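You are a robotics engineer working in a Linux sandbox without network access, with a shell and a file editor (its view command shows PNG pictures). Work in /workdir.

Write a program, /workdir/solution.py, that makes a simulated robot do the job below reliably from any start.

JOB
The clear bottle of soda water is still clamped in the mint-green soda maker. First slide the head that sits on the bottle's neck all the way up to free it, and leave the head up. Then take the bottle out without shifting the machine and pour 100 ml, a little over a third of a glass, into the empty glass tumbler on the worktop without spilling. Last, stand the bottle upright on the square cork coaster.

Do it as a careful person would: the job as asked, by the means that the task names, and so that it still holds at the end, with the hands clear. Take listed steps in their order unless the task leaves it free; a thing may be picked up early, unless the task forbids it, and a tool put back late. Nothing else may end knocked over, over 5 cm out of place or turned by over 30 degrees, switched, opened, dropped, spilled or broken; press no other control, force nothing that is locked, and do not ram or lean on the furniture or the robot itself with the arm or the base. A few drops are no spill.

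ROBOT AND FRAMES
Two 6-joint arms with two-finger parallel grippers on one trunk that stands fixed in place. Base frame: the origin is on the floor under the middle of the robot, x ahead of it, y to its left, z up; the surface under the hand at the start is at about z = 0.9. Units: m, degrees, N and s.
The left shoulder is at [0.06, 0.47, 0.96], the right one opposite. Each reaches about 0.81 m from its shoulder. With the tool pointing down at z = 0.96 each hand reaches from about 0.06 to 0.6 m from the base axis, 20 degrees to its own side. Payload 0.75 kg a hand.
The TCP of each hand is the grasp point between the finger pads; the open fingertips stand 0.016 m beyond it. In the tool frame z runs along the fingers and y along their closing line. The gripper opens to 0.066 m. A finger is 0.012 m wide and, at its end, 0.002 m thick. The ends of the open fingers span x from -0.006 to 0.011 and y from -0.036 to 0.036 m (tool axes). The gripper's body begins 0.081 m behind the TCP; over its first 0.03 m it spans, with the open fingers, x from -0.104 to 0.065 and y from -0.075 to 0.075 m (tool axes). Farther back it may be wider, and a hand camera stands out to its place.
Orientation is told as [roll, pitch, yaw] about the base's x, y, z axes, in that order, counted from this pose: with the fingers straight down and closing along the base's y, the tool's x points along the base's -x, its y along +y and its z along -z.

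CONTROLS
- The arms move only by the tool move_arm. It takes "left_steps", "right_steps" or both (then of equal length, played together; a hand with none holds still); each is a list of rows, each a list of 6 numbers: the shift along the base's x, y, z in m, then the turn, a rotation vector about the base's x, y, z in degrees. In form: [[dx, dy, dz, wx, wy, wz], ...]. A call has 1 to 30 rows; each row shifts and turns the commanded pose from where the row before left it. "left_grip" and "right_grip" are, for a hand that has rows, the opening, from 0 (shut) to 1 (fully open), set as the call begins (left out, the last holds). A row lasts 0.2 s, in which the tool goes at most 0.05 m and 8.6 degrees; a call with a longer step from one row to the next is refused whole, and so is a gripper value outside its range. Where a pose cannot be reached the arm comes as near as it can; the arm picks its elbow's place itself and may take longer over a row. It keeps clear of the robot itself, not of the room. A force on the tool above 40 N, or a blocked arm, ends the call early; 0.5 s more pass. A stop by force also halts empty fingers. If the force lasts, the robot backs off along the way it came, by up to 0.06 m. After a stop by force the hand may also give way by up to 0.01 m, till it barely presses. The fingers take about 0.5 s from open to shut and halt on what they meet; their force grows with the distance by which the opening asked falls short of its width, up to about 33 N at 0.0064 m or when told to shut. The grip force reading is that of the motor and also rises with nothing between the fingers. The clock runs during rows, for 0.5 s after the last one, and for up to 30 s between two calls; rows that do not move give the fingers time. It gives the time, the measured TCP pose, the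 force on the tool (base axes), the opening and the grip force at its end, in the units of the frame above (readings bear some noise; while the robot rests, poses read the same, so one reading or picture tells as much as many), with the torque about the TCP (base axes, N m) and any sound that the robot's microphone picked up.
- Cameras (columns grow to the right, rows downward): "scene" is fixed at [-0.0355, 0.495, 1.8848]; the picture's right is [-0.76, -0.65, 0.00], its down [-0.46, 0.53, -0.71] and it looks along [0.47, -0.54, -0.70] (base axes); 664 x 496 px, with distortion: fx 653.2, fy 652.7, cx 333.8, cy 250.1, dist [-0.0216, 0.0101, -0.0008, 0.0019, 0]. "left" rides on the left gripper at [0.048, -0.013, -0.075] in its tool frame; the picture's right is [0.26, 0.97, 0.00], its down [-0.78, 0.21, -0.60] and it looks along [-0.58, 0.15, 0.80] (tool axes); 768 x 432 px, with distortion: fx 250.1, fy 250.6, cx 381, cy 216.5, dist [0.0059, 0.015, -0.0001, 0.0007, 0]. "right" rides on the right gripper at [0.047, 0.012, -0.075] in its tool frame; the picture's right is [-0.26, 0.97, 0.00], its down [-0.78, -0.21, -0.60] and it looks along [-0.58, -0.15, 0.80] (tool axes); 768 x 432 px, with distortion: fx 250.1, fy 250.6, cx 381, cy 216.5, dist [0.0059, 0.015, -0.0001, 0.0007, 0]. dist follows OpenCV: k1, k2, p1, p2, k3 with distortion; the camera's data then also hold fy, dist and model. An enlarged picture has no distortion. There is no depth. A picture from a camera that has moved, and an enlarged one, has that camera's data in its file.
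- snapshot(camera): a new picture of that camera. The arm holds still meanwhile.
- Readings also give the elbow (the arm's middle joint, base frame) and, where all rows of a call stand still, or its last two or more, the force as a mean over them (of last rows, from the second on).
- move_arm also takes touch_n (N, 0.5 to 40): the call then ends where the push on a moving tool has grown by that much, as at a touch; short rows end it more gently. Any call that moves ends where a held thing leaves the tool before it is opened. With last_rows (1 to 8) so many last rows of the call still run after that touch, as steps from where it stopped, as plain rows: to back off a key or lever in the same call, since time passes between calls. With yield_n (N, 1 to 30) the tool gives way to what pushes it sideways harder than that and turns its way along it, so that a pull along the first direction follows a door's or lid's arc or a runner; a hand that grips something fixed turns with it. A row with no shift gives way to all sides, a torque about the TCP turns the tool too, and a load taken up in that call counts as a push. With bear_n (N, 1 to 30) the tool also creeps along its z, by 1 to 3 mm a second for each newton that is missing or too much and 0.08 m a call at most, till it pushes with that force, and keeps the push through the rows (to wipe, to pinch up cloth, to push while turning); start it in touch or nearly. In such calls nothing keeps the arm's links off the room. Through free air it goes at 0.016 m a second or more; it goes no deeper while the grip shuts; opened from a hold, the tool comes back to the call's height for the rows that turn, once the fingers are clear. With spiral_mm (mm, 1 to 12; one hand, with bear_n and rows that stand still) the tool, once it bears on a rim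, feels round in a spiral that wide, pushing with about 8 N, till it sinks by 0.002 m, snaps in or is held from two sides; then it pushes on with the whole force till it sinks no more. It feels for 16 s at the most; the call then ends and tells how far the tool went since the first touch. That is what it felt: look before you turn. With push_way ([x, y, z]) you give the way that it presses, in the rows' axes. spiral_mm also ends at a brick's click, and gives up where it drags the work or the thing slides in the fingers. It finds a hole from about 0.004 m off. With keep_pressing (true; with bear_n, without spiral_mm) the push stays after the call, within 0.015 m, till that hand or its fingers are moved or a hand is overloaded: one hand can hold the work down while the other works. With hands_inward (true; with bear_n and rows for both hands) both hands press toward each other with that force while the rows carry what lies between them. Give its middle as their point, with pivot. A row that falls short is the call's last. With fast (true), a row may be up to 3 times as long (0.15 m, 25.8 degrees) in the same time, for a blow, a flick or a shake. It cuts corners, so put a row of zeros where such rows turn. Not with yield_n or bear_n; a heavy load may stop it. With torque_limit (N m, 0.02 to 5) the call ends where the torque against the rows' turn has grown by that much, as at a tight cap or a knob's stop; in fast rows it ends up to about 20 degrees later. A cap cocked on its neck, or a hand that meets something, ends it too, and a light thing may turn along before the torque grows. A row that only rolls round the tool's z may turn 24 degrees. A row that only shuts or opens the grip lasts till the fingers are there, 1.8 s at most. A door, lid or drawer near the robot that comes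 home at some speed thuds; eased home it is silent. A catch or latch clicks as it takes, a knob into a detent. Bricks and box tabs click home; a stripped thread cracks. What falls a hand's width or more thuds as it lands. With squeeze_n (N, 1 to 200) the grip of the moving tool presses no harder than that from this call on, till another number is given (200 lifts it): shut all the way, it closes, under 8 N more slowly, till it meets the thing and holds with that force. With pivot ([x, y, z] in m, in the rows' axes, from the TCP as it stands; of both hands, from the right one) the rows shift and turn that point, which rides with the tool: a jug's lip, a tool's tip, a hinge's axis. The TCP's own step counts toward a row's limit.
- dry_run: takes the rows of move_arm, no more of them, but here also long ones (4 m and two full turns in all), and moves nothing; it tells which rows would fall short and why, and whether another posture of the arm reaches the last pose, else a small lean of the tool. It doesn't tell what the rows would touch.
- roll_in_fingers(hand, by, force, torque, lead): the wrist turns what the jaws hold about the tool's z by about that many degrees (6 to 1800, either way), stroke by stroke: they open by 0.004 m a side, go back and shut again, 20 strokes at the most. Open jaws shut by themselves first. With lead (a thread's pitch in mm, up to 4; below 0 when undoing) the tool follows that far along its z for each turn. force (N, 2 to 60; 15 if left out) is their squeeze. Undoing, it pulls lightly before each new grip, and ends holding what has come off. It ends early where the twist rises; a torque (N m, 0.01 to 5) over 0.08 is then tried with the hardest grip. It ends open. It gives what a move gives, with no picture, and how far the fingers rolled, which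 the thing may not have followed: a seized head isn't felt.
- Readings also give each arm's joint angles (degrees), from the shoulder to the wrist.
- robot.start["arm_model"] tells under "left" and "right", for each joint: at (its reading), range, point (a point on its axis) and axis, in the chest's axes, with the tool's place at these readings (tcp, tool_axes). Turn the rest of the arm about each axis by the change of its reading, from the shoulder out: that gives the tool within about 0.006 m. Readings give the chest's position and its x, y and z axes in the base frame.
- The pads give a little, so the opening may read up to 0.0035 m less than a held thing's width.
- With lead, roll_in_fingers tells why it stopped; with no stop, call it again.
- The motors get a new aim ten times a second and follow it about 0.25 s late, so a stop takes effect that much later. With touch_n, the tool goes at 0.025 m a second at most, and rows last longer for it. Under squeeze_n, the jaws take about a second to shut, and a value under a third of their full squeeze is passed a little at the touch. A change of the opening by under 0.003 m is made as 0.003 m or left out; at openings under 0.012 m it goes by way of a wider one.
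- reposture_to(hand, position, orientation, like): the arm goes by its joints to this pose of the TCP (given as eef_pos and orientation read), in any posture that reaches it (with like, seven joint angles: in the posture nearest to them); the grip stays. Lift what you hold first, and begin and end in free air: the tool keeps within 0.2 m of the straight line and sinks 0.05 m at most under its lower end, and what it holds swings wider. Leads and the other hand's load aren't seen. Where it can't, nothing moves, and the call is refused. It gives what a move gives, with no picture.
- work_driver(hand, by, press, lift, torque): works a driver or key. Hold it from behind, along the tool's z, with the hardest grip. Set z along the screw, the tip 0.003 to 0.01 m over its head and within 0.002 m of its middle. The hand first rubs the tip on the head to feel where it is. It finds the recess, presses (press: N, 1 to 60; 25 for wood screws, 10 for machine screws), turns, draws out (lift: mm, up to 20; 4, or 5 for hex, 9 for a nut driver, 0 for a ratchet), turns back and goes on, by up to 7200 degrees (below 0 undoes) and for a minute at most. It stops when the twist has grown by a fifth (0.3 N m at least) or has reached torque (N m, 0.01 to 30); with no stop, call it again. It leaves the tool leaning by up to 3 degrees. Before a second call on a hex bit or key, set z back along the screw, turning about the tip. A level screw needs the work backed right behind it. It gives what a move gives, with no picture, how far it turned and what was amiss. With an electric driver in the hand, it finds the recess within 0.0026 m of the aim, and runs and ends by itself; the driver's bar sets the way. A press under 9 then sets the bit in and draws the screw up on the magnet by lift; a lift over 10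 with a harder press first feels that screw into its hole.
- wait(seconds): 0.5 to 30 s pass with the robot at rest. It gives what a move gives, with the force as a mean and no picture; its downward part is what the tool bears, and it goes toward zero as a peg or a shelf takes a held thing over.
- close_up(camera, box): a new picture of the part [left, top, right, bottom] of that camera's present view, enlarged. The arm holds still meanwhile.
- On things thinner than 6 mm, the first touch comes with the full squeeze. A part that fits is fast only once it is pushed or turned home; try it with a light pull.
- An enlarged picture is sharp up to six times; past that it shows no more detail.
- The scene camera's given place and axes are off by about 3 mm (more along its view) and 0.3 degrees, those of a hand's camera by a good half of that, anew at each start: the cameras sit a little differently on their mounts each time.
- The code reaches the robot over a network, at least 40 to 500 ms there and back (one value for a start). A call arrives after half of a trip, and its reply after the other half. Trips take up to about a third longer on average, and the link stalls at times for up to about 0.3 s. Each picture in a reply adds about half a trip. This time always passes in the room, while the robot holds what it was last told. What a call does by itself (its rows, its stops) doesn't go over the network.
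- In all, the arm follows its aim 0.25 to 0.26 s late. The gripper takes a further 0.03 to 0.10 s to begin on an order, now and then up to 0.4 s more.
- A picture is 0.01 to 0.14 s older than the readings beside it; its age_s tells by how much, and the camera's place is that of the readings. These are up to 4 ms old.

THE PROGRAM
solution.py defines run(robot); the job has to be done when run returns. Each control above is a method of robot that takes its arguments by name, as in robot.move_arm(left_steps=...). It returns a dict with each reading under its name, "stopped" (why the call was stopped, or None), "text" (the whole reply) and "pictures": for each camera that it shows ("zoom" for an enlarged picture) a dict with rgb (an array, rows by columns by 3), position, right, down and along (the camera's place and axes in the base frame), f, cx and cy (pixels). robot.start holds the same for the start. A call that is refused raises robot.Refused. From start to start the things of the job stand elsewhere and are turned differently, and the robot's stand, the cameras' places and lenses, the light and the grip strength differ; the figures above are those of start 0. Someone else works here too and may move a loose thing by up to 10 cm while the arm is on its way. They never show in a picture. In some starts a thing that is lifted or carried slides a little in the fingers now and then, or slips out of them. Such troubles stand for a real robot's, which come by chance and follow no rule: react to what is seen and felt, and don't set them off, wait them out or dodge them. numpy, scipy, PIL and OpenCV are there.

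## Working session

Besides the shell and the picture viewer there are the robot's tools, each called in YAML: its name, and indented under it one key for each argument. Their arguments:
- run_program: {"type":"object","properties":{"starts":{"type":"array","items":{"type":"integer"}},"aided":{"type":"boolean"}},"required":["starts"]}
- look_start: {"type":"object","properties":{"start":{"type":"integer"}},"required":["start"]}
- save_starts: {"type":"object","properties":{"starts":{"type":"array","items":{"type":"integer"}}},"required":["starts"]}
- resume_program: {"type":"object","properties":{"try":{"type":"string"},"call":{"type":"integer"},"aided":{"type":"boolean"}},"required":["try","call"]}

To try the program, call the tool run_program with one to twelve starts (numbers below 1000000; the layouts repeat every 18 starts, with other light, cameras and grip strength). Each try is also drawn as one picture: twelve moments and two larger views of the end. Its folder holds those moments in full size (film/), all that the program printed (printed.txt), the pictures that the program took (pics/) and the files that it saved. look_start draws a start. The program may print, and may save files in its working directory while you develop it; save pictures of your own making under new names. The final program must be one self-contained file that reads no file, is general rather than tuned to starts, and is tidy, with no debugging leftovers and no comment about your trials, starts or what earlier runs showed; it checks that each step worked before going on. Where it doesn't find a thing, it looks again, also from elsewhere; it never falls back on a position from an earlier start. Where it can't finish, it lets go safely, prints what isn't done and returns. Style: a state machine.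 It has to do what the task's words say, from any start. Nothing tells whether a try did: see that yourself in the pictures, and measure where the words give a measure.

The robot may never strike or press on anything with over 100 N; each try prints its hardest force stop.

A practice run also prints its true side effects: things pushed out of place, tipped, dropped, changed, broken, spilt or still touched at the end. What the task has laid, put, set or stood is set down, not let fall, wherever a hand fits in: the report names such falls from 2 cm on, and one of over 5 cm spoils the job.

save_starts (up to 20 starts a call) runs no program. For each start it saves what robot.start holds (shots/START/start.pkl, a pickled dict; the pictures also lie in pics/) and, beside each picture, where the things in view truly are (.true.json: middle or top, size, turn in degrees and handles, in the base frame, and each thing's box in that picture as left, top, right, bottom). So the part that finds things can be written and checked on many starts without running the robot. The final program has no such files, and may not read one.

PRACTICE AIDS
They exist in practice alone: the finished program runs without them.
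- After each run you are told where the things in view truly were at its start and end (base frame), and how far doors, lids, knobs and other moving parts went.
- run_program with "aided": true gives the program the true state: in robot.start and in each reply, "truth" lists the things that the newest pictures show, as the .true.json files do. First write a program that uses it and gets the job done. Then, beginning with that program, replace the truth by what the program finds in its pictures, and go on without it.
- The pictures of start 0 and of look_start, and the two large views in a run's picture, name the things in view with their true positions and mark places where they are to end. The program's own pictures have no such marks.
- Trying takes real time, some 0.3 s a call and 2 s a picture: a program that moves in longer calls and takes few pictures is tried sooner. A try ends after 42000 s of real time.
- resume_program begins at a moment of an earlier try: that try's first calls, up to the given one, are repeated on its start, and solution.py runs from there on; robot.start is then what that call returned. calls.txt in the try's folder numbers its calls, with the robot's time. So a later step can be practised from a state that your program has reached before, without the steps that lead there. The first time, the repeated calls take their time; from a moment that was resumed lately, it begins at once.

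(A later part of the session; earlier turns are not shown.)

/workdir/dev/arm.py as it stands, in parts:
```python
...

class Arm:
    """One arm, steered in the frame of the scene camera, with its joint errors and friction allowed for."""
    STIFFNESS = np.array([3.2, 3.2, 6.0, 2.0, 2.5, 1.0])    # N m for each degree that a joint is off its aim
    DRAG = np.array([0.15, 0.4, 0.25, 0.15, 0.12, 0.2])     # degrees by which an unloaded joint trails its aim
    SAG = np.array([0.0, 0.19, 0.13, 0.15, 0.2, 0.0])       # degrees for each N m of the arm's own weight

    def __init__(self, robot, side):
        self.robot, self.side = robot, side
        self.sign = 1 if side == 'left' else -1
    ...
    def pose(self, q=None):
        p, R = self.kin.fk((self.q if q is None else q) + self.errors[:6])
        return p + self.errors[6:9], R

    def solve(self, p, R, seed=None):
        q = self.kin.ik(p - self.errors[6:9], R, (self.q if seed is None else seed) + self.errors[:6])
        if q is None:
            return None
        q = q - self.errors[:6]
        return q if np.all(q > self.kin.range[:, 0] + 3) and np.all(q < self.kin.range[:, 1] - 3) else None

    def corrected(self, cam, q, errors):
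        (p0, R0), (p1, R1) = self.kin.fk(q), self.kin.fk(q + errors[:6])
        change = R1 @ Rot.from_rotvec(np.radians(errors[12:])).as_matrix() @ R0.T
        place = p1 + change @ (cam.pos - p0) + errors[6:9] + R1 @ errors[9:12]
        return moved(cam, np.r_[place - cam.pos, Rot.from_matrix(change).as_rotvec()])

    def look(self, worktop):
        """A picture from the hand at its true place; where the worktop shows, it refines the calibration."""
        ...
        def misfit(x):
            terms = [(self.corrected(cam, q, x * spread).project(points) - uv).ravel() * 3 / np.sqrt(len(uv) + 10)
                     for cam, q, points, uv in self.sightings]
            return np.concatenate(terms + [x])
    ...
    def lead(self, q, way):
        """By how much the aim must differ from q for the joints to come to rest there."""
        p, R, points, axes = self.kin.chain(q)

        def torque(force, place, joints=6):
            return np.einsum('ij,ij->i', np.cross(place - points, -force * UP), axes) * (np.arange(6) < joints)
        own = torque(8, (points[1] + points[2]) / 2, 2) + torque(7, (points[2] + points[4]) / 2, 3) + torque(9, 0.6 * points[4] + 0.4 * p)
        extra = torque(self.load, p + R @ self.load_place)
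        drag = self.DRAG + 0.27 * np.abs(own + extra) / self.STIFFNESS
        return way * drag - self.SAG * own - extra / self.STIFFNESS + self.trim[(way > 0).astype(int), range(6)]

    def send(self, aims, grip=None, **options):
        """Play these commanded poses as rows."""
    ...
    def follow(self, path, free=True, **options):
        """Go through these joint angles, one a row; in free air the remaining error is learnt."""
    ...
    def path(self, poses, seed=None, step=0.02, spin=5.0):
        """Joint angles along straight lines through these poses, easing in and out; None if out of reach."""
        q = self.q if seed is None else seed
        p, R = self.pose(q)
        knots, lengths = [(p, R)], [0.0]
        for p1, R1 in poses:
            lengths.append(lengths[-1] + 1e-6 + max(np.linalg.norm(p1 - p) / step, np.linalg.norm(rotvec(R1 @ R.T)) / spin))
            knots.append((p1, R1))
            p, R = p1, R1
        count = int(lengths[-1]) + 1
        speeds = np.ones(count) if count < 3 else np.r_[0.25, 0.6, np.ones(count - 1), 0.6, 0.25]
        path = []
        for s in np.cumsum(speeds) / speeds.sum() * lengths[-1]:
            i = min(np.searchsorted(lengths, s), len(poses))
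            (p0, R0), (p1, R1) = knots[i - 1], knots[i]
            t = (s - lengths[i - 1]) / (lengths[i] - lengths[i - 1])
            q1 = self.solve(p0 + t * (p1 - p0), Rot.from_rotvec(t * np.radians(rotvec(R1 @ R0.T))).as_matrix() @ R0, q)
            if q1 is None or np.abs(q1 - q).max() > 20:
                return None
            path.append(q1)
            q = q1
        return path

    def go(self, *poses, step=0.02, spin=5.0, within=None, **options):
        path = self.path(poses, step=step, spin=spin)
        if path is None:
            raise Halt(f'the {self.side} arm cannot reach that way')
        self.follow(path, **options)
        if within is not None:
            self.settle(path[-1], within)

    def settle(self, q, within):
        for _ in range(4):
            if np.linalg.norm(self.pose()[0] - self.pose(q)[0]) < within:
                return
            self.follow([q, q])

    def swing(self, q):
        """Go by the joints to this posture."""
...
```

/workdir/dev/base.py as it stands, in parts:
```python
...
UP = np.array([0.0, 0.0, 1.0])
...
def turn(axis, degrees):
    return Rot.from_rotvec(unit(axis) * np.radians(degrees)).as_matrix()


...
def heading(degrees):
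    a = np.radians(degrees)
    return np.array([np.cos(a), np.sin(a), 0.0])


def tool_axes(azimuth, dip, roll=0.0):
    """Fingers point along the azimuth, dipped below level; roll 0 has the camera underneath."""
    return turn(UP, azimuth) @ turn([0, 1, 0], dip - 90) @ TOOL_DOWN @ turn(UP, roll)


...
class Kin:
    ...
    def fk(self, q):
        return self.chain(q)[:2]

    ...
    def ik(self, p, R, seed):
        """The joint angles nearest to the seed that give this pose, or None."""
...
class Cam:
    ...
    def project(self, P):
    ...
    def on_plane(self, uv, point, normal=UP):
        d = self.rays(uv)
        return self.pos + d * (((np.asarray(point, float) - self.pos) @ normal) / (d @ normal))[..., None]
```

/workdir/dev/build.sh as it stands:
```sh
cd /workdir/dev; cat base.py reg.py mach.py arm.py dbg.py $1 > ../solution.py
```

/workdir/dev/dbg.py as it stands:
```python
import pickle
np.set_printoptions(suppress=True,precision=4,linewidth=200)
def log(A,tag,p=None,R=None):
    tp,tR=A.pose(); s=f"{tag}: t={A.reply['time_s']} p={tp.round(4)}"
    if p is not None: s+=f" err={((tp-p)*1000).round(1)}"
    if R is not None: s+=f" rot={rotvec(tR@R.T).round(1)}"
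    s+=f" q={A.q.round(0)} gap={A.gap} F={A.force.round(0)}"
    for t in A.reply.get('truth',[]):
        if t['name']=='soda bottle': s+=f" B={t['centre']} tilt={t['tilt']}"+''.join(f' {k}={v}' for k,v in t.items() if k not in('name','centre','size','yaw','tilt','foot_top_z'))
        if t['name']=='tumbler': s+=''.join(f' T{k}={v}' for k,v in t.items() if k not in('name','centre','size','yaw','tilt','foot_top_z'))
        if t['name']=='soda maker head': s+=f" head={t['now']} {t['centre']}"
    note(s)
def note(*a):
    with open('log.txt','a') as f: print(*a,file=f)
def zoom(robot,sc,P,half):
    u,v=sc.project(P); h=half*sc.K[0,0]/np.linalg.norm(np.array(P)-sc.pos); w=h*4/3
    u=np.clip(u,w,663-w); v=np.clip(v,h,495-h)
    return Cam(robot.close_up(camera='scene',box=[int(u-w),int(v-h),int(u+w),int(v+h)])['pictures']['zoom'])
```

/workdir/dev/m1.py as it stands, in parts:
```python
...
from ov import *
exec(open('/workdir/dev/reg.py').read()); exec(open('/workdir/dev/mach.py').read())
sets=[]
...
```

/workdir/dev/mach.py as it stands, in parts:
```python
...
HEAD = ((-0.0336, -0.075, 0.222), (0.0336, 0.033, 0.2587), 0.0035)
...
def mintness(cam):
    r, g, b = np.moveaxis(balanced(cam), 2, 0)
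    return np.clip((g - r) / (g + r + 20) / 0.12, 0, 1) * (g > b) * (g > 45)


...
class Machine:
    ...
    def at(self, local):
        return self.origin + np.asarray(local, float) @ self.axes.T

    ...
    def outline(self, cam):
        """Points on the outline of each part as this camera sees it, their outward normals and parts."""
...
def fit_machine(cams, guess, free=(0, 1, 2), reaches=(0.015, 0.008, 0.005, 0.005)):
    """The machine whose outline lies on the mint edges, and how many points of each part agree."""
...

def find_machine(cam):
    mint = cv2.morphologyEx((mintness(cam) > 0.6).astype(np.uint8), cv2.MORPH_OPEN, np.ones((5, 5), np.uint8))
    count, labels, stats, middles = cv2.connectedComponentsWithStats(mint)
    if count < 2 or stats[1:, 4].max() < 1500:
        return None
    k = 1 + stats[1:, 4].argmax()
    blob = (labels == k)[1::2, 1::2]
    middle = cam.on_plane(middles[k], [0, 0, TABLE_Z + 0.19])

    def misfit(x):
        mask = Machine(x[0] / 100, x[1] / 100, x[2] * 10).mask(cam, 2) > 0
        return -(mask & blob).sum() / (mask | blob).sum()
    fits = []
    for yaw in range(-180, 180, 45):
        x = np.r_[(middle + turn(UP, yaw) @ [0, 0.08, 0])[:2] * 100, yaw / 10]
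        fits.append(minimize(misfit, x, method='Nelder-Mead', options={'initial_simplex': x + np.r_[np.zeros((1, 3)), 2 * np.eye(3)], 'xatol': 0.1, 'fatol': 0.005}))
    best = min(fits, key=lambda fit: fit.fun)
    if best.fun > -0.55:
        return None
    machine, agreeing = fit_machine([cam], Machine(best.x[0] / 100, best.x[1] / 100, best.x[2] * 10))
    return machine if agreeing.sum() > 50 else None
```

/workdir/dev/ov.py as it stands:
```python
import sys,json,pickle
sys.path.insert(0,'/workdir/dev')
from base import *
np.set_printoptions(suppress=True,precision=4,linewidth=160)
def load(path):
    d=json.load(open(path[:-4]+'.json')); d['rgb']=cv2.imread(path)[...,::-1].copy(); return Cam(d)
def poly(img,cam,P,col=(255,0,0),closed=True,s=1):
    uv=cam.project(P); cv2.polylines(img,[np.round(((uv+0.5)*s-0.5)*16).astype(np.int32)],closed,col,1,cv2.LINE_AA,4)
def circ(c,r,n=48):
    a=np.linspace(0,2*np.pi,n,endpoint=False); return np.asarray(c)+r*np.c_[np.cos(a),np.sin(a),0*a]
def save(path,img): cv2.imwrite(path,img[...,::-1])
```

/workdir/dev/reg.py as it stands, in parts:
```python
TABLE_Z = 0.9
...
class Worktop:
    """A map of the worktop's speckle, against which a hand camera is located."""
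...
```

View /workdir/pics/a.png

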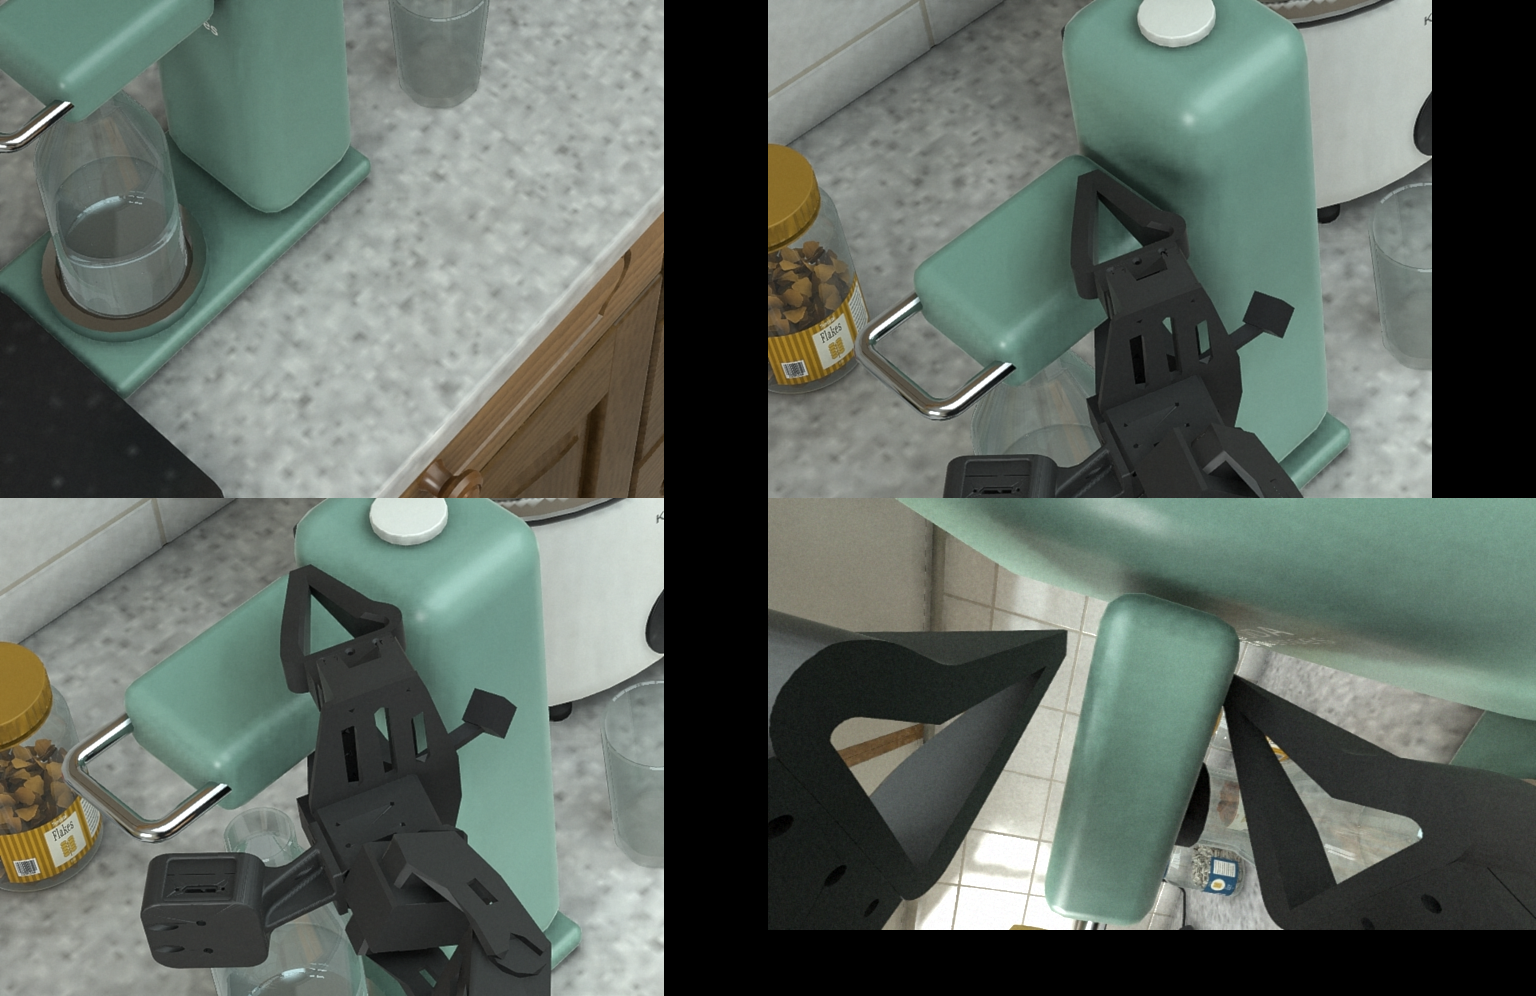

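```bash
cd /workdir && python3 - <<'E'
import re
s=open('dev/arm.py').read()
s=s.replace("""        return way * drag - self.SAG * own - extra / self.STIFFNESS + self.trim[(way > 0).astype(int), range(6)]
""","""        trim = (self.trim[0] * (1 - way) + self.trim[1] * (1 + way)) / 2
        return way * drag - self.SAG * own - extra / self.STIFFNESS + trim
""")
s=s.replace("""    def settle(self, q, within):""","""    def glide(self, q, step=0.02, spin=5.0, **options):
        \"\"\"Go straight by the joints to a posture nearby.\"\"\"
        (p0, R0), (p1, R1) = self.pose(), self.pose(q)
        length = max(np.linalg.norm(p1 - p0) / step, np.abs(q - self.q).max() / spin)
        self.follow([self.q + t * (q - self.q) for t in eased(length)], **options)

    def settle(self, q, within):""")
s=s.replace("""        count = int(lengths[-1]) + 1
        speeds = np.ones(count) if count < 3 else np.r_[0.25, 0.6, np.ones(count - 1), 0.6, 0.25]
        path = []
        for s in np.cumsum(speeds) / speeds.sum() * lengths[-1]:""","""        path = []
        for s in eased(lengths[-1]) * lengths[-1]:""")
s=s.replace("""class Arm:""","""def eased(length):
    \"\"\"The share of a way that is done after each row, for a way of so many full steps.\"\"\"
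    count = int(length) + 1
    speeds = np.ones(count) if count < 3 else np.r_[0.25, 0.6, np.ones(count - 1), 0.6, 0.25]
    return np.cumsum(speeds) / speeds.sum()


class Arm:""")
s=s.replace("""    def corrected(self""","""    def bearing(self, p):
        \"\"\"The azimuth of this point from the shoulder.\"\"\"
        d = p - self.errors[6:9] - self.kin.point[1]
        return np.degrees(np.arctan2(d[1], d[0]))

    def corrected(self""")
open('dev/arm.py','w').write(s)
s=open('dev/mach.py').read()
s=s.replace("""    blob = (labels == k)[1::2, 1::2]
""","""    blob = (labels == k)[1::2, 1::2]
    open_view = (cv2.GaussianBlur(cam.rgb, (0, 0), 1.5).max(2) > 95)[1::2, 1::2] | blob
""").replace("""        return -(mask & blob).sum() / (mask | blob).sum()""","""        return -(mask & blob).sum() / (((mask | blob) & open_view).sum() + 0.15 * (mask & ~open_view).sum())""")
open('dev/mach.py','w').write(s)
E
cat > dev/t1.py <<'E'
import sys; sys.path.insert(0,'/workdir/dev')
from ov import *
for f in ('reg','mach','arm'): exec(open(f'/workdir/dev/{f}.py').read())
for i in range(18):
    st=pickle.load(open(f'/workdir/shots/{i}/start.pkl','rb'))
    T={t['name']:t for t in json.load(open(f'/workdir/shots/{i}/pics/000_scene.true.json'))['things']}
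    M=find_machine(Cam(st['pictures']['scene']))
    print(i,None if M is None else M.pose,T['soda maker head']['centre'],st['pictures']['scene']['position'])
print(find_machine(load('/workdir/runs/011_start4/pics/000_scene.png')).pose)
E
python3 dev/t1.py
```

```text
0 [ 0.5119  0.1623 -0.0101  0.    ] [0.511, 0.15, 1.139] [-0.0355  0.495   1.8848]
1 [ 0.51    0.2695 -0.0466  0.    ] [0.511, 0.25, 1.139] [0.2262 0.691  1.7734]
2 [ 0.5149  0.26   -0.3811  0.    ] [0.511, 0.25, 1.139] [0.2655 0.5627 1.9032]
3 [0.5608 0.2637 0.309  0.    ] [0.561, 0.25, 1.139] [0.0491 0.6682 2.2112]
4 [   0.6107   -0.0273 -124.7363    0.    ] [0.511, 0.15, 1.139] [0.0852 0.7022 1.7045]
5 [ 0.5156  0.1655 -0.1313  0.    ] [0.511, 0.15, 1.139] [0.3604 0.6772 1.7964]
6 [ 0.5618  0.264  -0.099   0.    ] [0.561, 0.25, 1.139] [0.2657 0.594  1.8777]
7 [ 0.5672  0.2656 -0.0591  0.    ] [0.561, 0.25, 1.139] [0.2197 0.5875 1.8737]
8 [0.5506 0.1731 0.4448 0.    ] [0.561, 0.15, 1.139] [0.073  0.5913 1.8147]
9 [ 0.513   0.1681 -1.6979  0.    ] [0.511, 0.15, 1.139] [0.4856 0.6211 1.8417]
10 [0.5615 0.2736 0.2596 0.    ] [0.561, 0.25, 1.139] [0.3898 0.7861 2.1866]
11 [ 0.5621  0.2629 -0.2802  0.    ] [0.561, 0.25, 1.139] [0.1626 0.6671 1.779 ]
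12 [0.5103 0.1657 0.1806 0.    ] [0.511, 0.15, 1.139] [0.2947 0.6615 1.8792]
13 [ 0.5133  0.1711 -1.466   0.    ] [0.511, 0.15, 1.139] [0.4749 0.971  2.0527]
14 [ 0.571   0.2071 -0.5349  0.    ] [0.561, 0.2, 1.139] [-0.2179  0.3731  1.7691]
15 [ 0.5604  0.1694 -0.1719  0.    ] [0.561, 0.15, 1.139] [0.4233 0.8134 1.6155]
16 [ 0.5601  0.175  -0.107   0.    ] [0.561, 0.15, 1.139] [0.4894 0.8069 1.6262]
17 [0.5109 0.1623 0.2837 0.    ] [0.511, 0.15, 1.139] [-0.1207  0.3977  1.8751]
[   0.6107   -0.0273 -124.7363    0.    ]
```

```bash
cd /workdir && cat > dev/t2.py <<'E'
import sys; sys.path.insert(0,'/workdir/dev')
from ov import *
for f in ('reg','mach','arm'): exec(open(f'/workdir/dev/{f}.py').read().replace("    best = min(fits,","    [print(f.x,f.fun,fit_machine([cam], Machine(f.x[0] / 100, f.x[1] / 100, f.x[2] * 10))[1]) for f in fits]; print(misfit(np.array([51.1,16.5,0]))); globals()['blob']=blob\n    best = min(fits,"))
c=load('/workdir/runs/011_start4/pics/000_scene.png')
M=find_machine(c)
m=mintness(c)
im=np.hstack([c.rgb,np.dstack([m*255]*3).astype(np.uint8)])
for MM,col in ((M,(255,0,0)),(Machine(.511,.165,0),(0,0,255))):
    for u in c.project(MM.outline(c)[0]): cv2.circle(im,(int(u[0])+664,int(u[1])),1,col)
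save('/workdir/pics/a.png',im)
E
python3 dev/t2.py
```

```text
[ 55.1416  -6.051  -16.1221] -0.746863519789284 [ 9 56 13]
[ 60.7104  -3.8233 -13.0542] -0.7546645838757268 [ 9 59  7]
[ 63.216    2.4106 -10.2156] -0.6492122132500037 [12 69  1]
[51.6372 15.5235  0.2191] -0.7331525263840576 [14 81 34]
[52.3742 15.1112 -0.1847] -0.7361495743402641 [14 81 34]
[52.4397 11.6313  0.7376] -0.6734919348898873 [ 1 48 14]
[46.0702  5.2987  5.681 ] -0.6038970274498648 [ 8 21  2]
[55.4499 -6.558  19.8978] -0.7444546256115904 [ 9 56 14]
-0.7015739709201018
```

View /workdir/pics/a.png

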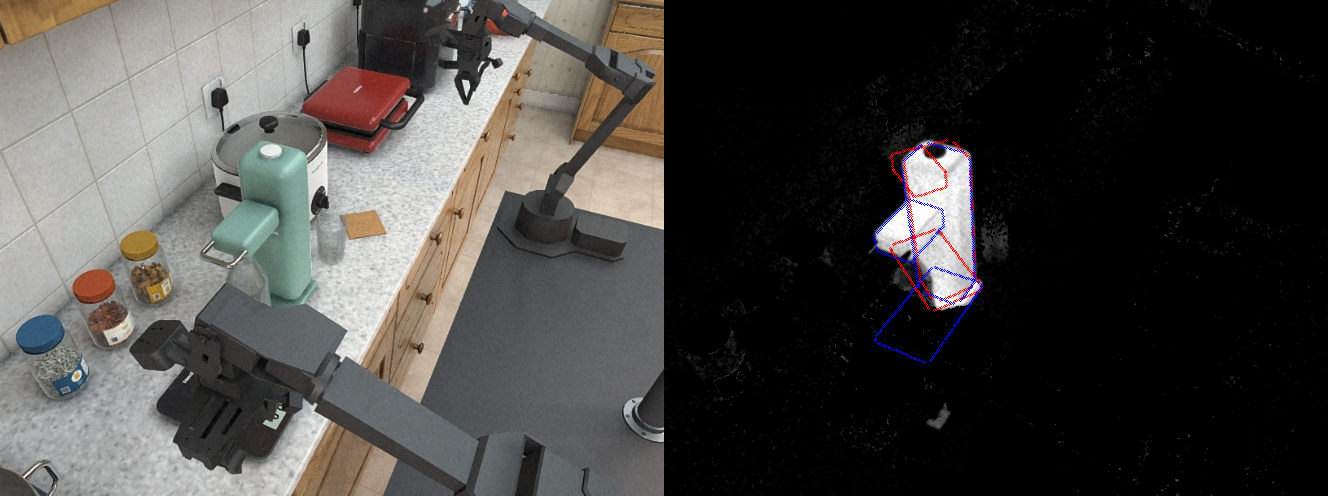

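```bash
cd /workdir && python3 - <<'E'
s=open('dev/mach.py').read()
i=s.index('def find_machine')
s=s[:i]+'''def find_machine(cams):
    """The machine, sought in the first picture and fitted to all of them, or None."""
    cam = cams[0]
    mint = cv2.morphologyEx((mintness(cam) > 0.6).astype(np.uint8), cv2.MORPH_OPEN, np.ones((5, 5), np.uint8))
    count, labels, stats, middles = cv2.connectedComponentsWithStats(mint)
    if count < 2 or stats[1:, 4].max() < 1500:
        return None
    k = 1 + stats[1:, 4].argmax()
    blob = (labels == k)[1::2, 1::2]
    middle = cam.on_plane(middles[k], [0, 0, TABLE_Z + 0.19])

    def misfit(x):
        mask = Machine(x[0] / 100, x[1] / 100, x[2] * 10).mask(cam, 2) > 0
        return -(mask & blob).sum() / (mask | blob).sum()
    fits = []
    for yaw in range(-180, 180, 45):
        x = np.r_[(middle + turn(UP, yaw) @ [0, 0.08, 0])[:2] * 100, yaw / 10]
        simplex = x + np.r_[np.zeros((1, 3)), 2 * np.eye(3)]
        x = minimize(misfit, x, method='Nelder-Mead', options={'initial_simplex': simplex, 'xatol': 0.1, 'fatol': 0.005}).x
        fits.append(fit_machine(cams, Machine(x[0] / 100, x[1] / 100, x[2] * 10)))
    machine, agreeing = max(fits, key=lambda fit: fit[1].sum() + 2 * fit[1][2])
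    return machine if agreeing.sum() > 50 * len(cams) and agreeing[2] >= 15 else None
'''
open('dev/mach.py','w').write(s)
E
sed -i 's/find_machine(Cam(st\[.pictures.\]\[.scene.\]))/find_machine([Cam(st["pictures"]["scene"])])/; $d' dev/t1.py; time python3 dev/t1.py | cut -c1-70
cat > dev/k3.py <<'E'
import sys; sys.path.insert(0,'/workdir/dev')
from ov import *
for f in ('reg','mach','arm'): exec(open(f'/workdir/dev/{f}.py').read())
class Rb: start=pickle.load(open('/workdir/shots/0/start.pkl','rb'))
A=Arm(Rb,'right'); L=Arm(Rb,'left')
for B in ((.561,.265),(.561,.215),(.511,.265),(.561,.165),(.511,.165)):
    M=Machine(*B,0)
    for inset in (0.016,0.012):
      tip=M.at([-0.0445+inset,-0.154+inset,0.335]); az=A.bearing(tip)
      for dip in range(20,-12,-2):
        R=tool_axes(az,dip,205)
        q=A.solve(tip-0.016*R[:,2],R,np.array([50,40,50,0,30,-150.]))
        if q is not None and q[2]>16: print(B,inset,dip,q.round(0)); break
for p,az,dip,roll,seed in (([0.28,-0.33,1.16],15,25,180,[20,-20,120,-60,-30,-120]),([0.28,-0.33,1.16],0,25,180,[20,-20,120,-60,-30,-120]),([0.30,-0.15,1.16],25,30,180,[-60,-10,110,-90,-30,-100]),([0.30,-0.05,1.16],30,20,120,[60,0,110,-80,-40,-50])):
    for sd in itertools.product((-90,90),(-40,40),(-100,100)):
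        q=A.solve(np.array(p),tool_axes(az,dip,roll),np.r_[50,0,110,sd])
        if q is not None: print(p,az,dip,roll,q.round(0))
E
python3 dev/k3.py | uniq
```

```text
0 [ 0.5119  0.1623 -0.011   0.    ] [0.511, 0.15, 1.139] [-0.0355  0.4
1 [ 0.51    0.2695 -0.0465  0.    ] [0.511, 0.25, 1.139] [0.2262 0.691
2 [ 0.5149  0.26   -0.3811  0.    ] [0.511, 0.25, 1.139] [0.2655 0.562
3 [0.5608 0.2637 0.321  0.    ] [0.561, 0.25, 1.139] [0.0491 0.6682 2.
4 [ 0.5155  0.1573 -0.3751  0.    ] [0.511, 0.15, 1.139] [0.0852 0.702
5 [ 0.5156  0.1655 -0.131   0.    ] [0.511, 0.15, 1.139] [0.3604 0.677
6 [ 0.5618  0.264  -0.0991  0.    ] [0.561, 0.25, 1.139] [0.2657 0.594
7 [ 0.5672  0.2656 -0.0592  0.    ] [0.561, 0.25, 1.139] [0.2197 0.587
8 [0.5506 0.1732 0.4058 0.    ] [0.561, 0.15, 1.139] [0.073  0.5913 1.
9 [ 0.513   0.1681 -1.6777  0.    ] [0.511, 0.15, 1.139] [0.4856 0.621
10 [0.5615 0.2736 0.2853 0.    ] [0.561, 0.25, 1.139] [0.3898 0.7861 2
11 [ 0.5621  0.2629 -0.2799  0.    ] [0.561, 0.25, 1.139] [0.1626 0.66
12 [0.5102 0.1661 0.145  0.    ] [0.511, 0.15, 1.139] [0.2947 0.6615 1
13 None [0.511, 0.15, 1.139] [0.4749 0.971  2.0527]
14 [ 0.571   0.2071 -0.5366  0.    ] [0.561, 0.2, 1.139] [-0.2179  0.3
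15 [ 0.5604  0.1694 -0.1709  0.    ] [0.561, 0.15, 1.139] [0.4233 0.81
16 None [0.561, 0.15, 1.139] [0.4894 0.8069 1.6262]
17 [0.5109 0.1623 0.2843 0.    ] [0.511, 0.15, 1.139] [-0.1207  0.3977
(0.561, 0.265) 0.016 -4 [  52.   50.   18.   -0.   18. -155.]
(0.561, 0.265) 0.012 -2 [  52.   47.   23.   -0.   18. -155.]
(0.561, 0.215) 0.016 12 [  49.   42.   21.   -0.   39. -155.]
(0.561, 0.215) 0.012 14 [  49.   42.   20.   -0.   42. -155.]
(0.511, 0.265) 0.016 8 [  55.   41.   26.   -0.   31. -155.]
(0.511, 0.265) 0.012 10 [  55.   40.   26.   -0.   34. -155.]
(0.561, 0.165) 0.016 20 [  46.   33.   32.   -0.   45. -155.]
(0.561, 0.165) 0.012 20 [  46.   30.   37.   -0.   43. -155.]
(0.511, 0.165) 0.016 20 [  50.   21.   51.   -0.   37. -155.]
(0.511, 0.165) 0.012 20 [  50.   20.   54.   -0.   37. -155.]
[0.28, -0.33, 1.16] 15 25 180 [  64.  -50.  131.  -53.   59. -119.]
[0.28, -0.33, 1.16] 15 25 180 [ 64. -50. 131. 127. -59.  61.]
[0.28, -0.33, 1.16] 15 25 180 [  64.  -50.  131.  -53.   59. -119.]
[0.28, -0.33, 1.16] 0 25 180 [  75.  -41.  128.  -63.   78. -100.]
[0.28, -0.33, 1.16] 0 25 180 [ 74. -41. 128. 117. -78.  80.]
[0.28, -0.33, 1.16] 0 25 180 [  75.  -41.  128.  -63.   78. -100.]
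[0.3, -0.15, 1.16] 25 30 180 [  71.  -19.  109.  -52.   53. -115.]
[0.3, -0.15, 1.16] 25 30 180 [ 71. -19. 109. 128. -53.  65.]
[0.3, -0.15, 1.16] 25 30 180 [  71.  -19.  109.  -52.   53. -115.]
[0.3, -0.05, 1.16] 30 20 120 [ 77.  -4. 101. 111. -47.  20.]
[0.3, -0.05, 1.16] 30 20 120 [  77.   -4.  101.  -69.   47. -160.]
[0.3, -0.05, 1.16] 30 20 120 [ 77.  -4. 101. 111. -47.  20.]
real	0m13.855s
user	0m13.450s
sys	0m0.631s
```

```bash
cd /workdir && cat > dev/e2.py <<'E'
def scene(robot): return Cam(robot.snapshot(camera='scene')['pictures']['scene'])
def posed(A,p,az,dip,roll,seed):
    q=A.solve(np.array(p,float),tool_axes(az,dip,roll),np.array(seed,float)); A.swing(q)
def run(robot):
    L=Arm(robot,'left'); Rt=Arm(robot,'right')
    sc=Cam(robot.start['pictures']['scene'])
    posed(L,[0.30,0.15,1.16],-25,30,180,[-60,-10,110,90,-30,100])
    sc2=scene(robot)
    M=find_machine([sc,sc2]) or find_machine([sc2])
    posed(Rt,[0.28,-0.33,1.16],15,25,180,[64,-50,131,127,-59,61])
    Z=[zoom(robot,sc,M.at([-0.08,y,0]),0.16) for y in (-0.15,-0.42)]
    W=Worktop([sc2,sc]+Z); cams=[L.look(W)]; rc=[Rt.look(W)]
    posed(L,[0.30,0.05,1.16],-30,20,240,[-70,0,110,80,-40,50]); cams.append(L.look(W))
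    posed(L,M.at([-0.17,0.03,0.2]),-15,3,180,[-50,0,120,50,-40,140]); cams.append(L.look(W))
    posed(Rt,[0.30,-0.15,1.16],25,30,220,[71,-19,109,-52,53,-75]); rc.append(Rt.look(W))
    M,n=fit_machine(cams+rc+[sc]+Z,M); note(M.pose,n,L.errors[:6],Rt.errors[:6])
    def hold_pose():
        tip=M.at([-0.0305,-0.140,0.335]); az=Rt.bearing(tip)
        for dip in range(20,-12,-2):
            R=tool_axes(az,dip,194)
            q=Rt.solve(tip-0.016*R[:,2],R,np.array([50,40,50,0,30,-160.]))
            if q is not None and q[2]>16: return q
    q=hold_pose(); p,R=Rt.pose(q)
    Rt.glide(Rt.solve(p-0.09*R[:,2]+0.02*UP,turn(R[:,1],0)@R,q),step=0.04,spin=8); log(Rt,'Rpre')
    rc.append(Rt.look(W))
    M,n=fit_machine(cams+rc+[sc]+Z,M); note(M.pose,n,Rt.errors[:6],len(L.sightings),len(Rt.sightings))
    q=hold_pose(); above=q-[0,1.5,0,0,0,0]
    Rt.glide(above); Rt.settle(above,0.002); log(Rt,'Rabove',*Rt.pose(above)); Rt.look(W)
    Rt.glide(q,step=0.005,free=False); log(Rt,'Ron',*Rt.pose(q))
    Rt.way[[1,2,4]]=1
    for load in (-2,-4,-6):
        Rt.load=load; Rt.follow([q,q],free=False); log(Rt,'Rpress',*Rt.pose(q))
    zoom(robot,sc,M.at([0,-0.1,0.3]),0.1)

    az=-22; a=heading(az); side=np.cross(a,UP)
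    R=tool_axes(az,-2,270); h=M.at([-0.012,-0.046,0.248])
    L.go((h-0.08*a,R),within=0.002); log(L,'pre',h-0.08*a,R)
    L.go((h,R),step=0.01,within=0.0015); log(L,'at',h,R)
    def under():
        p,R=L.pose(); return min((p+0.016*R[:,2]+s*0.033*R[:,1])[2] for s in (1,-1))-TABLE_Z-HEAD[0][2]
    note('under',under())
    wrist=h-0.2*R[:,2]+0.005*UP; seed=L.q
    def posture(rise):
        R2=turn(side,np.degrees(rise/0.218))@R
        return L.solve(wrist+0.2*R2[:,2],R2,seed)
    def aim(q): return L.kin.fk(q+L.lead(q,L.way))
    L.go((h+0.005*UP,R),step=0.005,free=False); log(L,'touch %.1f'%(under()*1000))
    q0=posture(0); way=np.sign(posture(0.05)-q0)*[0,0,0,1,1,1]
    aims=[]; w0=L.way.copy()
    for t in np.linspace(0.2,1,5):
        L.load=13*t; L.way=w0+t*(way-w0); aims.append(aim(q0))
    L.send(aims); log(L,'preload %.1f'%(under()*1000))
    rise=0; D=[]
    for i in range(14):
        left=0.055-under()
        step=np.clip(left*0.7,0.003,0.015)
        before=under()
        L.send([aim(posture(rise+step*t)) for t in eased(step/0.004)]); rise+=step
        log(L,'rise %.1f under %.1f'%(rise*1000,under()*1000))
        D.append((L.q,L.kin.ik(*L.aim,L.q),L.force,L.reply['left_ft_torque']))
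        if left<0.006 and under()-before<0.25*step: break
    zoom(robot,sc,M.at([0,-0.05,0.28]),0.12)
    p,R=L.pose(); L.load=0
    L.go((p-0.008*UP,R),step=0.005,free=False); log(L,'down')
    L.go((p-0.008*UP-0.08*a,R),step=0.01); log(L,'back')
    Rt.load=0; Rt.glide(above,step=0.005,free=False); log(Rt,'Roff')
    p,R=Rt.pose(); Rt.go((p-0.09*R[:,2]+0.02*UP,R)); log(Rt,'Rback')
    pickle.dump((D,[sc,sc2]+Z,cams,rc,M.pose),open('D.pkl','wb'),) if 0 else None
    pickle.dump((D,[vars(c) for c in [sc,sc2]+Z],[vars(c) for c in cams],[vars(c) for c in rc],M.pose),open('D.pkl','wb'))
E
sh dev/build.sh e2.py
```

```text
(no output)
```

run_program:
  starts: [7,8]
  aided: true

```text
start 7: the program crashed; ended at 12 s after 7 calls; force stops 0; side effects: none; picture: runs/012_start7/film.png
truly, at the start (base frame, m): soda maker head middle [0.561, 0.25, 1.139], slid to 0.055 (shut 0.0, open 0.055); soda bottle middle [0.561, 0.265, 1.01], turned 90.0 degrees; tumbler middle [0.517, -0.046, 0.95], turned -148.0 degrees; cork coaster middle [0.476, -0.201, 0.902], turned -36.0 degrees; kitchen scale middle [0.51, 0.41, 0.909], turned -90.0 degrees; sandwich press switch middle [0.579, -0.66, 0.928], turned to -7.0 degrees (shut -7.0, open 7.0); soda gas button middle [0.561, 0.15, 1.234], slid to -0.0 (shut 0.0, open 0.003); soda maker middle [0.561, 0.215, 1.065], turned -180.0 degrees; sandwich press plate middle [0.693, -0.55, 0.993], turned to -0.0 degrees (shut 0.0, open 100.0)
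truly, at the end (base frame, m): soda maker head middle [0.561, 0.25, 1.139], slid to 0.055 (shut 0.0, open 0.055); soda bottle middle [0.561, 0.265, 1.01], turned 90.0 degrees; tumbler middle [0.517, -0.046, 0.95], turned -148.0 degrees; cork coaster middle [0.476, -0.201, 0.902], turned -36.0 degrees; soda gas button middle [0.561, 0.15, 1.234], slid to -0.0 (shut 0.0, open 0.003); soda maker middle [0.561, 0.215, 1.065], turned -180.0 degrees; kitchen scale tare button middle [0.424, 0.355, 0.919], slid to -0.0 (shut 0.0, open 0.002); kitchen scale middle [0.51, 0.41, 0.909], turned -90.0 degrees; slow cooker heat dial middle [0.593, -0.1, 0.952], turned to 210.0 degrees (shut 210.0, open 0.0)
truly, parts that move: soda maker head slides from 0 (shut) to 55 (open) mm: 55 at the start, 55 to 55 on the way, 55 at the end; sandwich press switch turns from -7 (shut) to 7 (open) degrees: -7 at the start, -7 to -7 on the way, -7 at the end; soda gas button slides from 0 (shut) to 3 (open) mm: -0 at the start, -0 to -0 on the way, -0 at the end; sandwich press plate turns from 0 (shut) to 100 (open) degrees: -0 at the start, -0 to -0 on the way, -0 at the end; slow cooker heat dial turns from 210 (shut) to 0 (open) degrees: 210 at the start, 210 to 210 on the way, 210 at the end; kitchen scale tare button slides from 0 (shut) to 2 (open) mm: -0 at the start, -0 to -0 on the way, -0 at the end
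Traceback (most recent call last):
  File "solution.py", line 549, in run
    posed(L,[0.30,0.05,1.16],-30,20,240,[-70,0,110,80,-40,50]); cams.append(L.look(W))
    ~~~~~^^^^^^^^^^^^^^^^^^^^^^^^^^^^^^^^^^^^^^^^^^^^^^^^^^^^^
  File "solution.py", line 539, in posed
    q=A.solve(np.array(p,float),tool_axes(az,dip,roll),np.array(seed,float)); A.swing(q)
                                                                              ~~~~~~~^^^
  File "solution.py", line 509, in swing
    p, R = self.kin.fk(q)
           ~~~~~~~~~~~^^^
  File "solution.py", line 72, in fk
    return self.chain(q)[:2]
           ~~~~~~~~~~^^^
  File "solution.py", line 62, in chain
    turns = Rot.from_rotvec(self.axis * np.radians(q - self.at)[:, None]).as_matrix()
                                                   ~~^~~~~~~~~
TypeError: unsupported operand type(s) for -: 'NoneType' and 'float'

start 8: the program crashed; ended at 5 s after 3 calls; force stops 0; side effects: none; picture: runs/012_start8/film.png
truly, at the start (base frame, m): soda maker head middle [0.561, 0.15, 1.139], slid to 0.055 (shut 0.0, open 0.055); soda bottle middle [0.561, 0.165, 1.01], turned 90.0 degrees; tumbler middle [0.421, -0.05, 0.95], turned 54.0 degrees; cork coaster middle [0.425, -0.249, 0.902], turned 143.0 degrees; kitchen scale tare button middle [0.424, 0.255, 0.919], slid to -0.0 (shut 0.0, open 0.002); kitchen scale middle [0.51, 0.31, 0.909], turned -90.0 degrees; stand mixer beater middle [0.6, 0.7, 1.031], turned to 0.0 degrees (shut 0.0, open 180.0); mixer bowl middle [0.6, 0.682, 1.016], turned -90.0 degrees; stand mixer head middle [0.681, 0.7, 1.186], turned to -0.0 degrees (shut 0.0, open 50.0); slow cooker heat dial middle [0.593, -0.2, 0.952], turned to 210.0 degrees (shut 210.0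, open 0.0)
truly, at the end (base frame, m): soda maker head middle [0.561, 0.15, 1.139], slid to 0.055 (shut 0.0, open 0.055); soda bottle middle [0.561, 0.165, 1.01], turned 90.0 degrees; tumbler middle [0.421, -0.05, 0.95], turned 54.0 degrees; cork coaster middle [0.425, -0.249, 0.902], turned 143.0 degrees; kitchen scale tare button middle [0.424, 0.255, 0.919], slid to -0.0 (shut 0.0, open 0.002); soda gas button middle [0.561, 0.05, 1.234], slid to -0.0 (shut 0.0, open 0.003); soda maker middle [0.561, 0.115, 1.065], turned -180.0 degrees; kitchen scale middle [0.51, 0.31, 0.909], turned -90.0 degrees; slow cooker heat dial middle [0.593, -0.2, 0.952], turned to 210.0 degrees (shut 210.0, open 0.0)
truly, parts that move: soda maker head slides from 0 (shut) to 55 (open) mm: 55 at the start, 55 to 55 on the way, 55 at the end; kitchen scale tare button slides from 0 (shut) to 2 (open) mm: -0 at the start, -0 to -0 on the way, -0 at the end; stand mixer beater turns from 0 (shut) to 180 (open) degrees: 0 at the start, 0 to 0 on the way, 0 at the end; stand mixer head turns from 0 (shut) to 50 (open) degrees: -0 at the start, -0 to -0 on the way, -0 at the end; slow cooker heat dial turns from 210 (shut) to 0 (open) degrees: 210 at the start, 210 to 210 on the way, 210 at the end; soda gas button slides from 0 (shut) to 3 (open) mm: -0 at the start, -0 to -0 on the way, -0 at the end
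Traceback (most recent call last):
  File "solution.py", line 546, in run
    posed(Rt,[0.28,-0.33,1.16],15,25,180,[64,-50,131,127,-59,61])
    ~~~~~^^^^^^^^^^^^^^^^^^^^^^^^^^^^^^^^^^^^^^^^^^^^^^^^^^^^^^^^
  File "solution.py", line 539, in posed
    q=A.solve(np.array(p,float),tool_axes(az,dip,roll),np.array(seed,float)); A.swing(q)
                                                                              ~~~~~~~^^^
  File "solution.py", line 511, in swing
    reply = self.take(self.robot.reposture_to(hand=self.side, position=p.tolist(), orientation=to_rpy(R).tolist(),
                      ~~~~~~~~~~~~~~~~~~~~~~~^^^^^^^^^^^^^^^^^^^^^^^^^^^^^^^^^^^^^^^^^^^^^^^^^^^^^^^^^^^^^^^^^^^^^
Refused: it found no way there; nothing moved
```

```bash
cd /workdir
cat > dev/k3.py <<'E'
import sys; sys.path.insert(0,'/workdir/dev')
from ov import *
for f in ('reg','mach','arm'): exec(open(f'/workdir/dev/{f}.py').read())
class Rb: start=pickle.load(open('/workdir/shots/0/start.pkl','rb'))
A=Arm(Rb,'right'); L=Arm(Rb,'left')
for i in range(18):
    s=pickle.load(open(f'/workdir/shots/{i}/start.pkl','rb')); print(i,s['left_eef_pos'],s['right_eef_pos'],end='; ') if i<4 else None
print()
def sweep(A,q0,q1):
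    P=[]
    for t in np.linspace(0,1,30):
        p,R=A.pose(q0+t*(q1-q0))
        P+=[p+R@np.array(c) for c in list(itertools.product((-.104,.065),(-.075,.075),(-.081,-.13)))+[(0,0,.016)]]
    P=np.array(P); return P.min(0).round(2),P.max(0).round(2)
for X,poses in ((L,(([0.30,0.15,1.16],-25,30,180,[60,-10,110,-90,30,-80]),([0.30,0.05,1.16],-30,20,240,[70,0,110,-100,40,-130]),([0.341,0.195,1.1],-15,3,180,[50,0,120,-130,40,-40]),([0.39,0.295,1.1],-15,3,180,[50,0,120,-130,40,-40]))),
    (A,(([0.33,-0.26,1.18],60,28,180,[20,-20,120,40,30,150]),([0.33,-0.10,1.2],35,25,130,[60,-10,110,-50,50,160]),([0.35,-0.10,1.2],70,25,170,[60,-10,110,50,50,160])))):
    q0=X.q
    for p,az,dip,roll,seed in poses:
        q=X.solve(np.array(p),tool_axes(az,dip,roll),np.array(seed,float))
        if q is None: print('none',p); continue
        print(X.side,p,q.round(0),sweep(X,q0,q)); q0=q
E
python3 dev/k3.py
```

```text
0 [0.3001, 0.4703, 1.1576] [0.3003, -0.4699, 1.1581]; 1 [0.3003, 0.4702, 1.1577] [0.3007, -0.4704, 1.1579]; 2 [0.3003, 0.4696, 1.1581] [0.3002, -0.4698, 1.1583]; 3 [0.3004, 0.4697, 1.1579] [0.3005, -0.4704, 1.1582]; 
left [0.3, 0.15, 1.16] [  71.  -19.  109.  -52.   53. -115.] (array([0.12, 0.1 , 1.1 ]), array([0.45, 0.55, 1.31]))
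left [0.3, 0.05, 1.16] [  77.   -4.  101.  -69.   47. -160.] (array([0.12, 0.01, 1.08]), array([0.32, 0.29, 1.3 ]))
left [0.341, 0.195, 1.1] [  68.  -14.  135. -108.   58.  -55.] (array([0.14, 0.01, 1.  ]), array([0.36, 0.3 , 1.3 ]))
left [0.39, 0.295, 1.1] [  42.  -26.  145. -130.   37.  -42.] (array([0.19, 0.14, 1.  ]), array([0.41, 0.4 , 1.18]))
right [0.33, -0.26, 1.18] [ 17. -32. 117.  49.  53. 122.] (array([ 0.18, -0.55,  1.12]), array([ 0.43, -0.25,  1.32]))
none [0.33, -0.1, 1.2]
right [0.35, -0.1, 1.2] [ 41. -11.  97.  43.  40. 121.] (array([ 0.18, -0.44,  1.13]), array([ 0.4 , -0.09,  1.32]))
```

```bash
cd /workdir && python3 - <<'E'
s=open('dev/e2.py').read()
s=s.replace("np.array(seed,float)); A.swing(q)","np.array(seed,float)); A.glide(q,step=0.04,spin=7); log(A,'posed',*A.pose(q))")
s=s.replace("[0.30,0.15,1.16],-25,30,180,[-60,-10,110,90,-30,100]","[0.28,0.17,1.18],-25,30,180,[70,-19,110,-52,53,-115]")
s=s.replace("[0.28,-0.33,1.16],15,25,180,[64,-50,131,127,-59,61]","[0.33,-0.26,1.18],60,28,180,[17,-32,117,49,53,122]")
s=s.replace("[-70,0,110,80,-40,50]","[77,-4,101,-69,47,-160]").replace("-30,20,240","-30,20,230")
s=s.replace("[-50,0,120,50,-40,140]","[55,-20,140,-120,45,-50]")
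s=s.replace("[0.30,-0.15,1.16],25,30,220,[71,-19,109,-52,53,-75]","[0.33,-0.14,1.2],25,30,90,[60,-15,105,-40,50,130]")
s=s.replace("tool_axes(az,dip,194)","tool_axes(az,dip,166)").replace("[50,40,50,0,30,-160.]","[50,40,50,0,30,160.]")
s=s.replace("    pickle.dump((D,[sc,sc2]+Z,cams,rc,M.pose),open('D.pkl','wb'),) if 0 else None\n","")
s=s.replace("log(Rt,'Rback')","""log(Rt,'Rback')
    q=Rt.solve(np.array([0.33,-0.1,1.17]),tool_axes(0,20,180),np.array([70,0,110,117,-70,80.]))
    mid=np.r_[(Rt.q[:3]+q[:3])/2,0,-15,Rt.q[5]]
    Rt.glide(mid,step=0.04,spin=7); log(Rt,'mid'); note(mid)
    Rt.glide(q,step=0.04,spin=7); log(Rt,'branch2'); note(q); rc.append(Rt.look(W)); note(Rt.errors[:6])""")
open('dev/e2.py','w').write(s)
E
cat >> dev/k3.py <<'E'
print(A.solve(np.array([0.33,-0.14,1.2]),tool_axes(25,30,90),np.array([60,-15,105,-40,50,130.])))
print(A.solve(np.array([0.33,-0.1,1.17]),tool_axes(0,20,180),np.array([70,0,110,117,-70,80.])))
print(A.solve(np.array([0.48,0.02,1.24]),tool_axes(49.4,20,166),np.array([50,40,50,0,30,160.])))
print(L.solve(np.array([0.30,0.05,1.16]),tool_axes(-30,20,230),np.array([77,-4,101,-69,47,-160.])))
print(L.solve(np.array([0.5,0.12,1.148]),tool_axes(-22,-2,270),np.array([55,-20,140,-120,45,-100.])))
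E
python3 dev/k3.py | tail -5; sh dev/build.sh e2.py
```

```text
[ 66.2234 -14.4918  97.8727 -44.9141  53.8493 144.0593]
[ 77.4707   3.8451  89.4263 109.7262 -77.111   88.7632]
[ 49.4053  23.3183  47.9386   0.0107  38.7003 165.9473]
[  76.6614   -4.2071  100.9439  -68.9065   47.0705 -149.688 ]
[  47.2069    7.0296  104.3442 -130.4454   33.9339 -135.2142]
```

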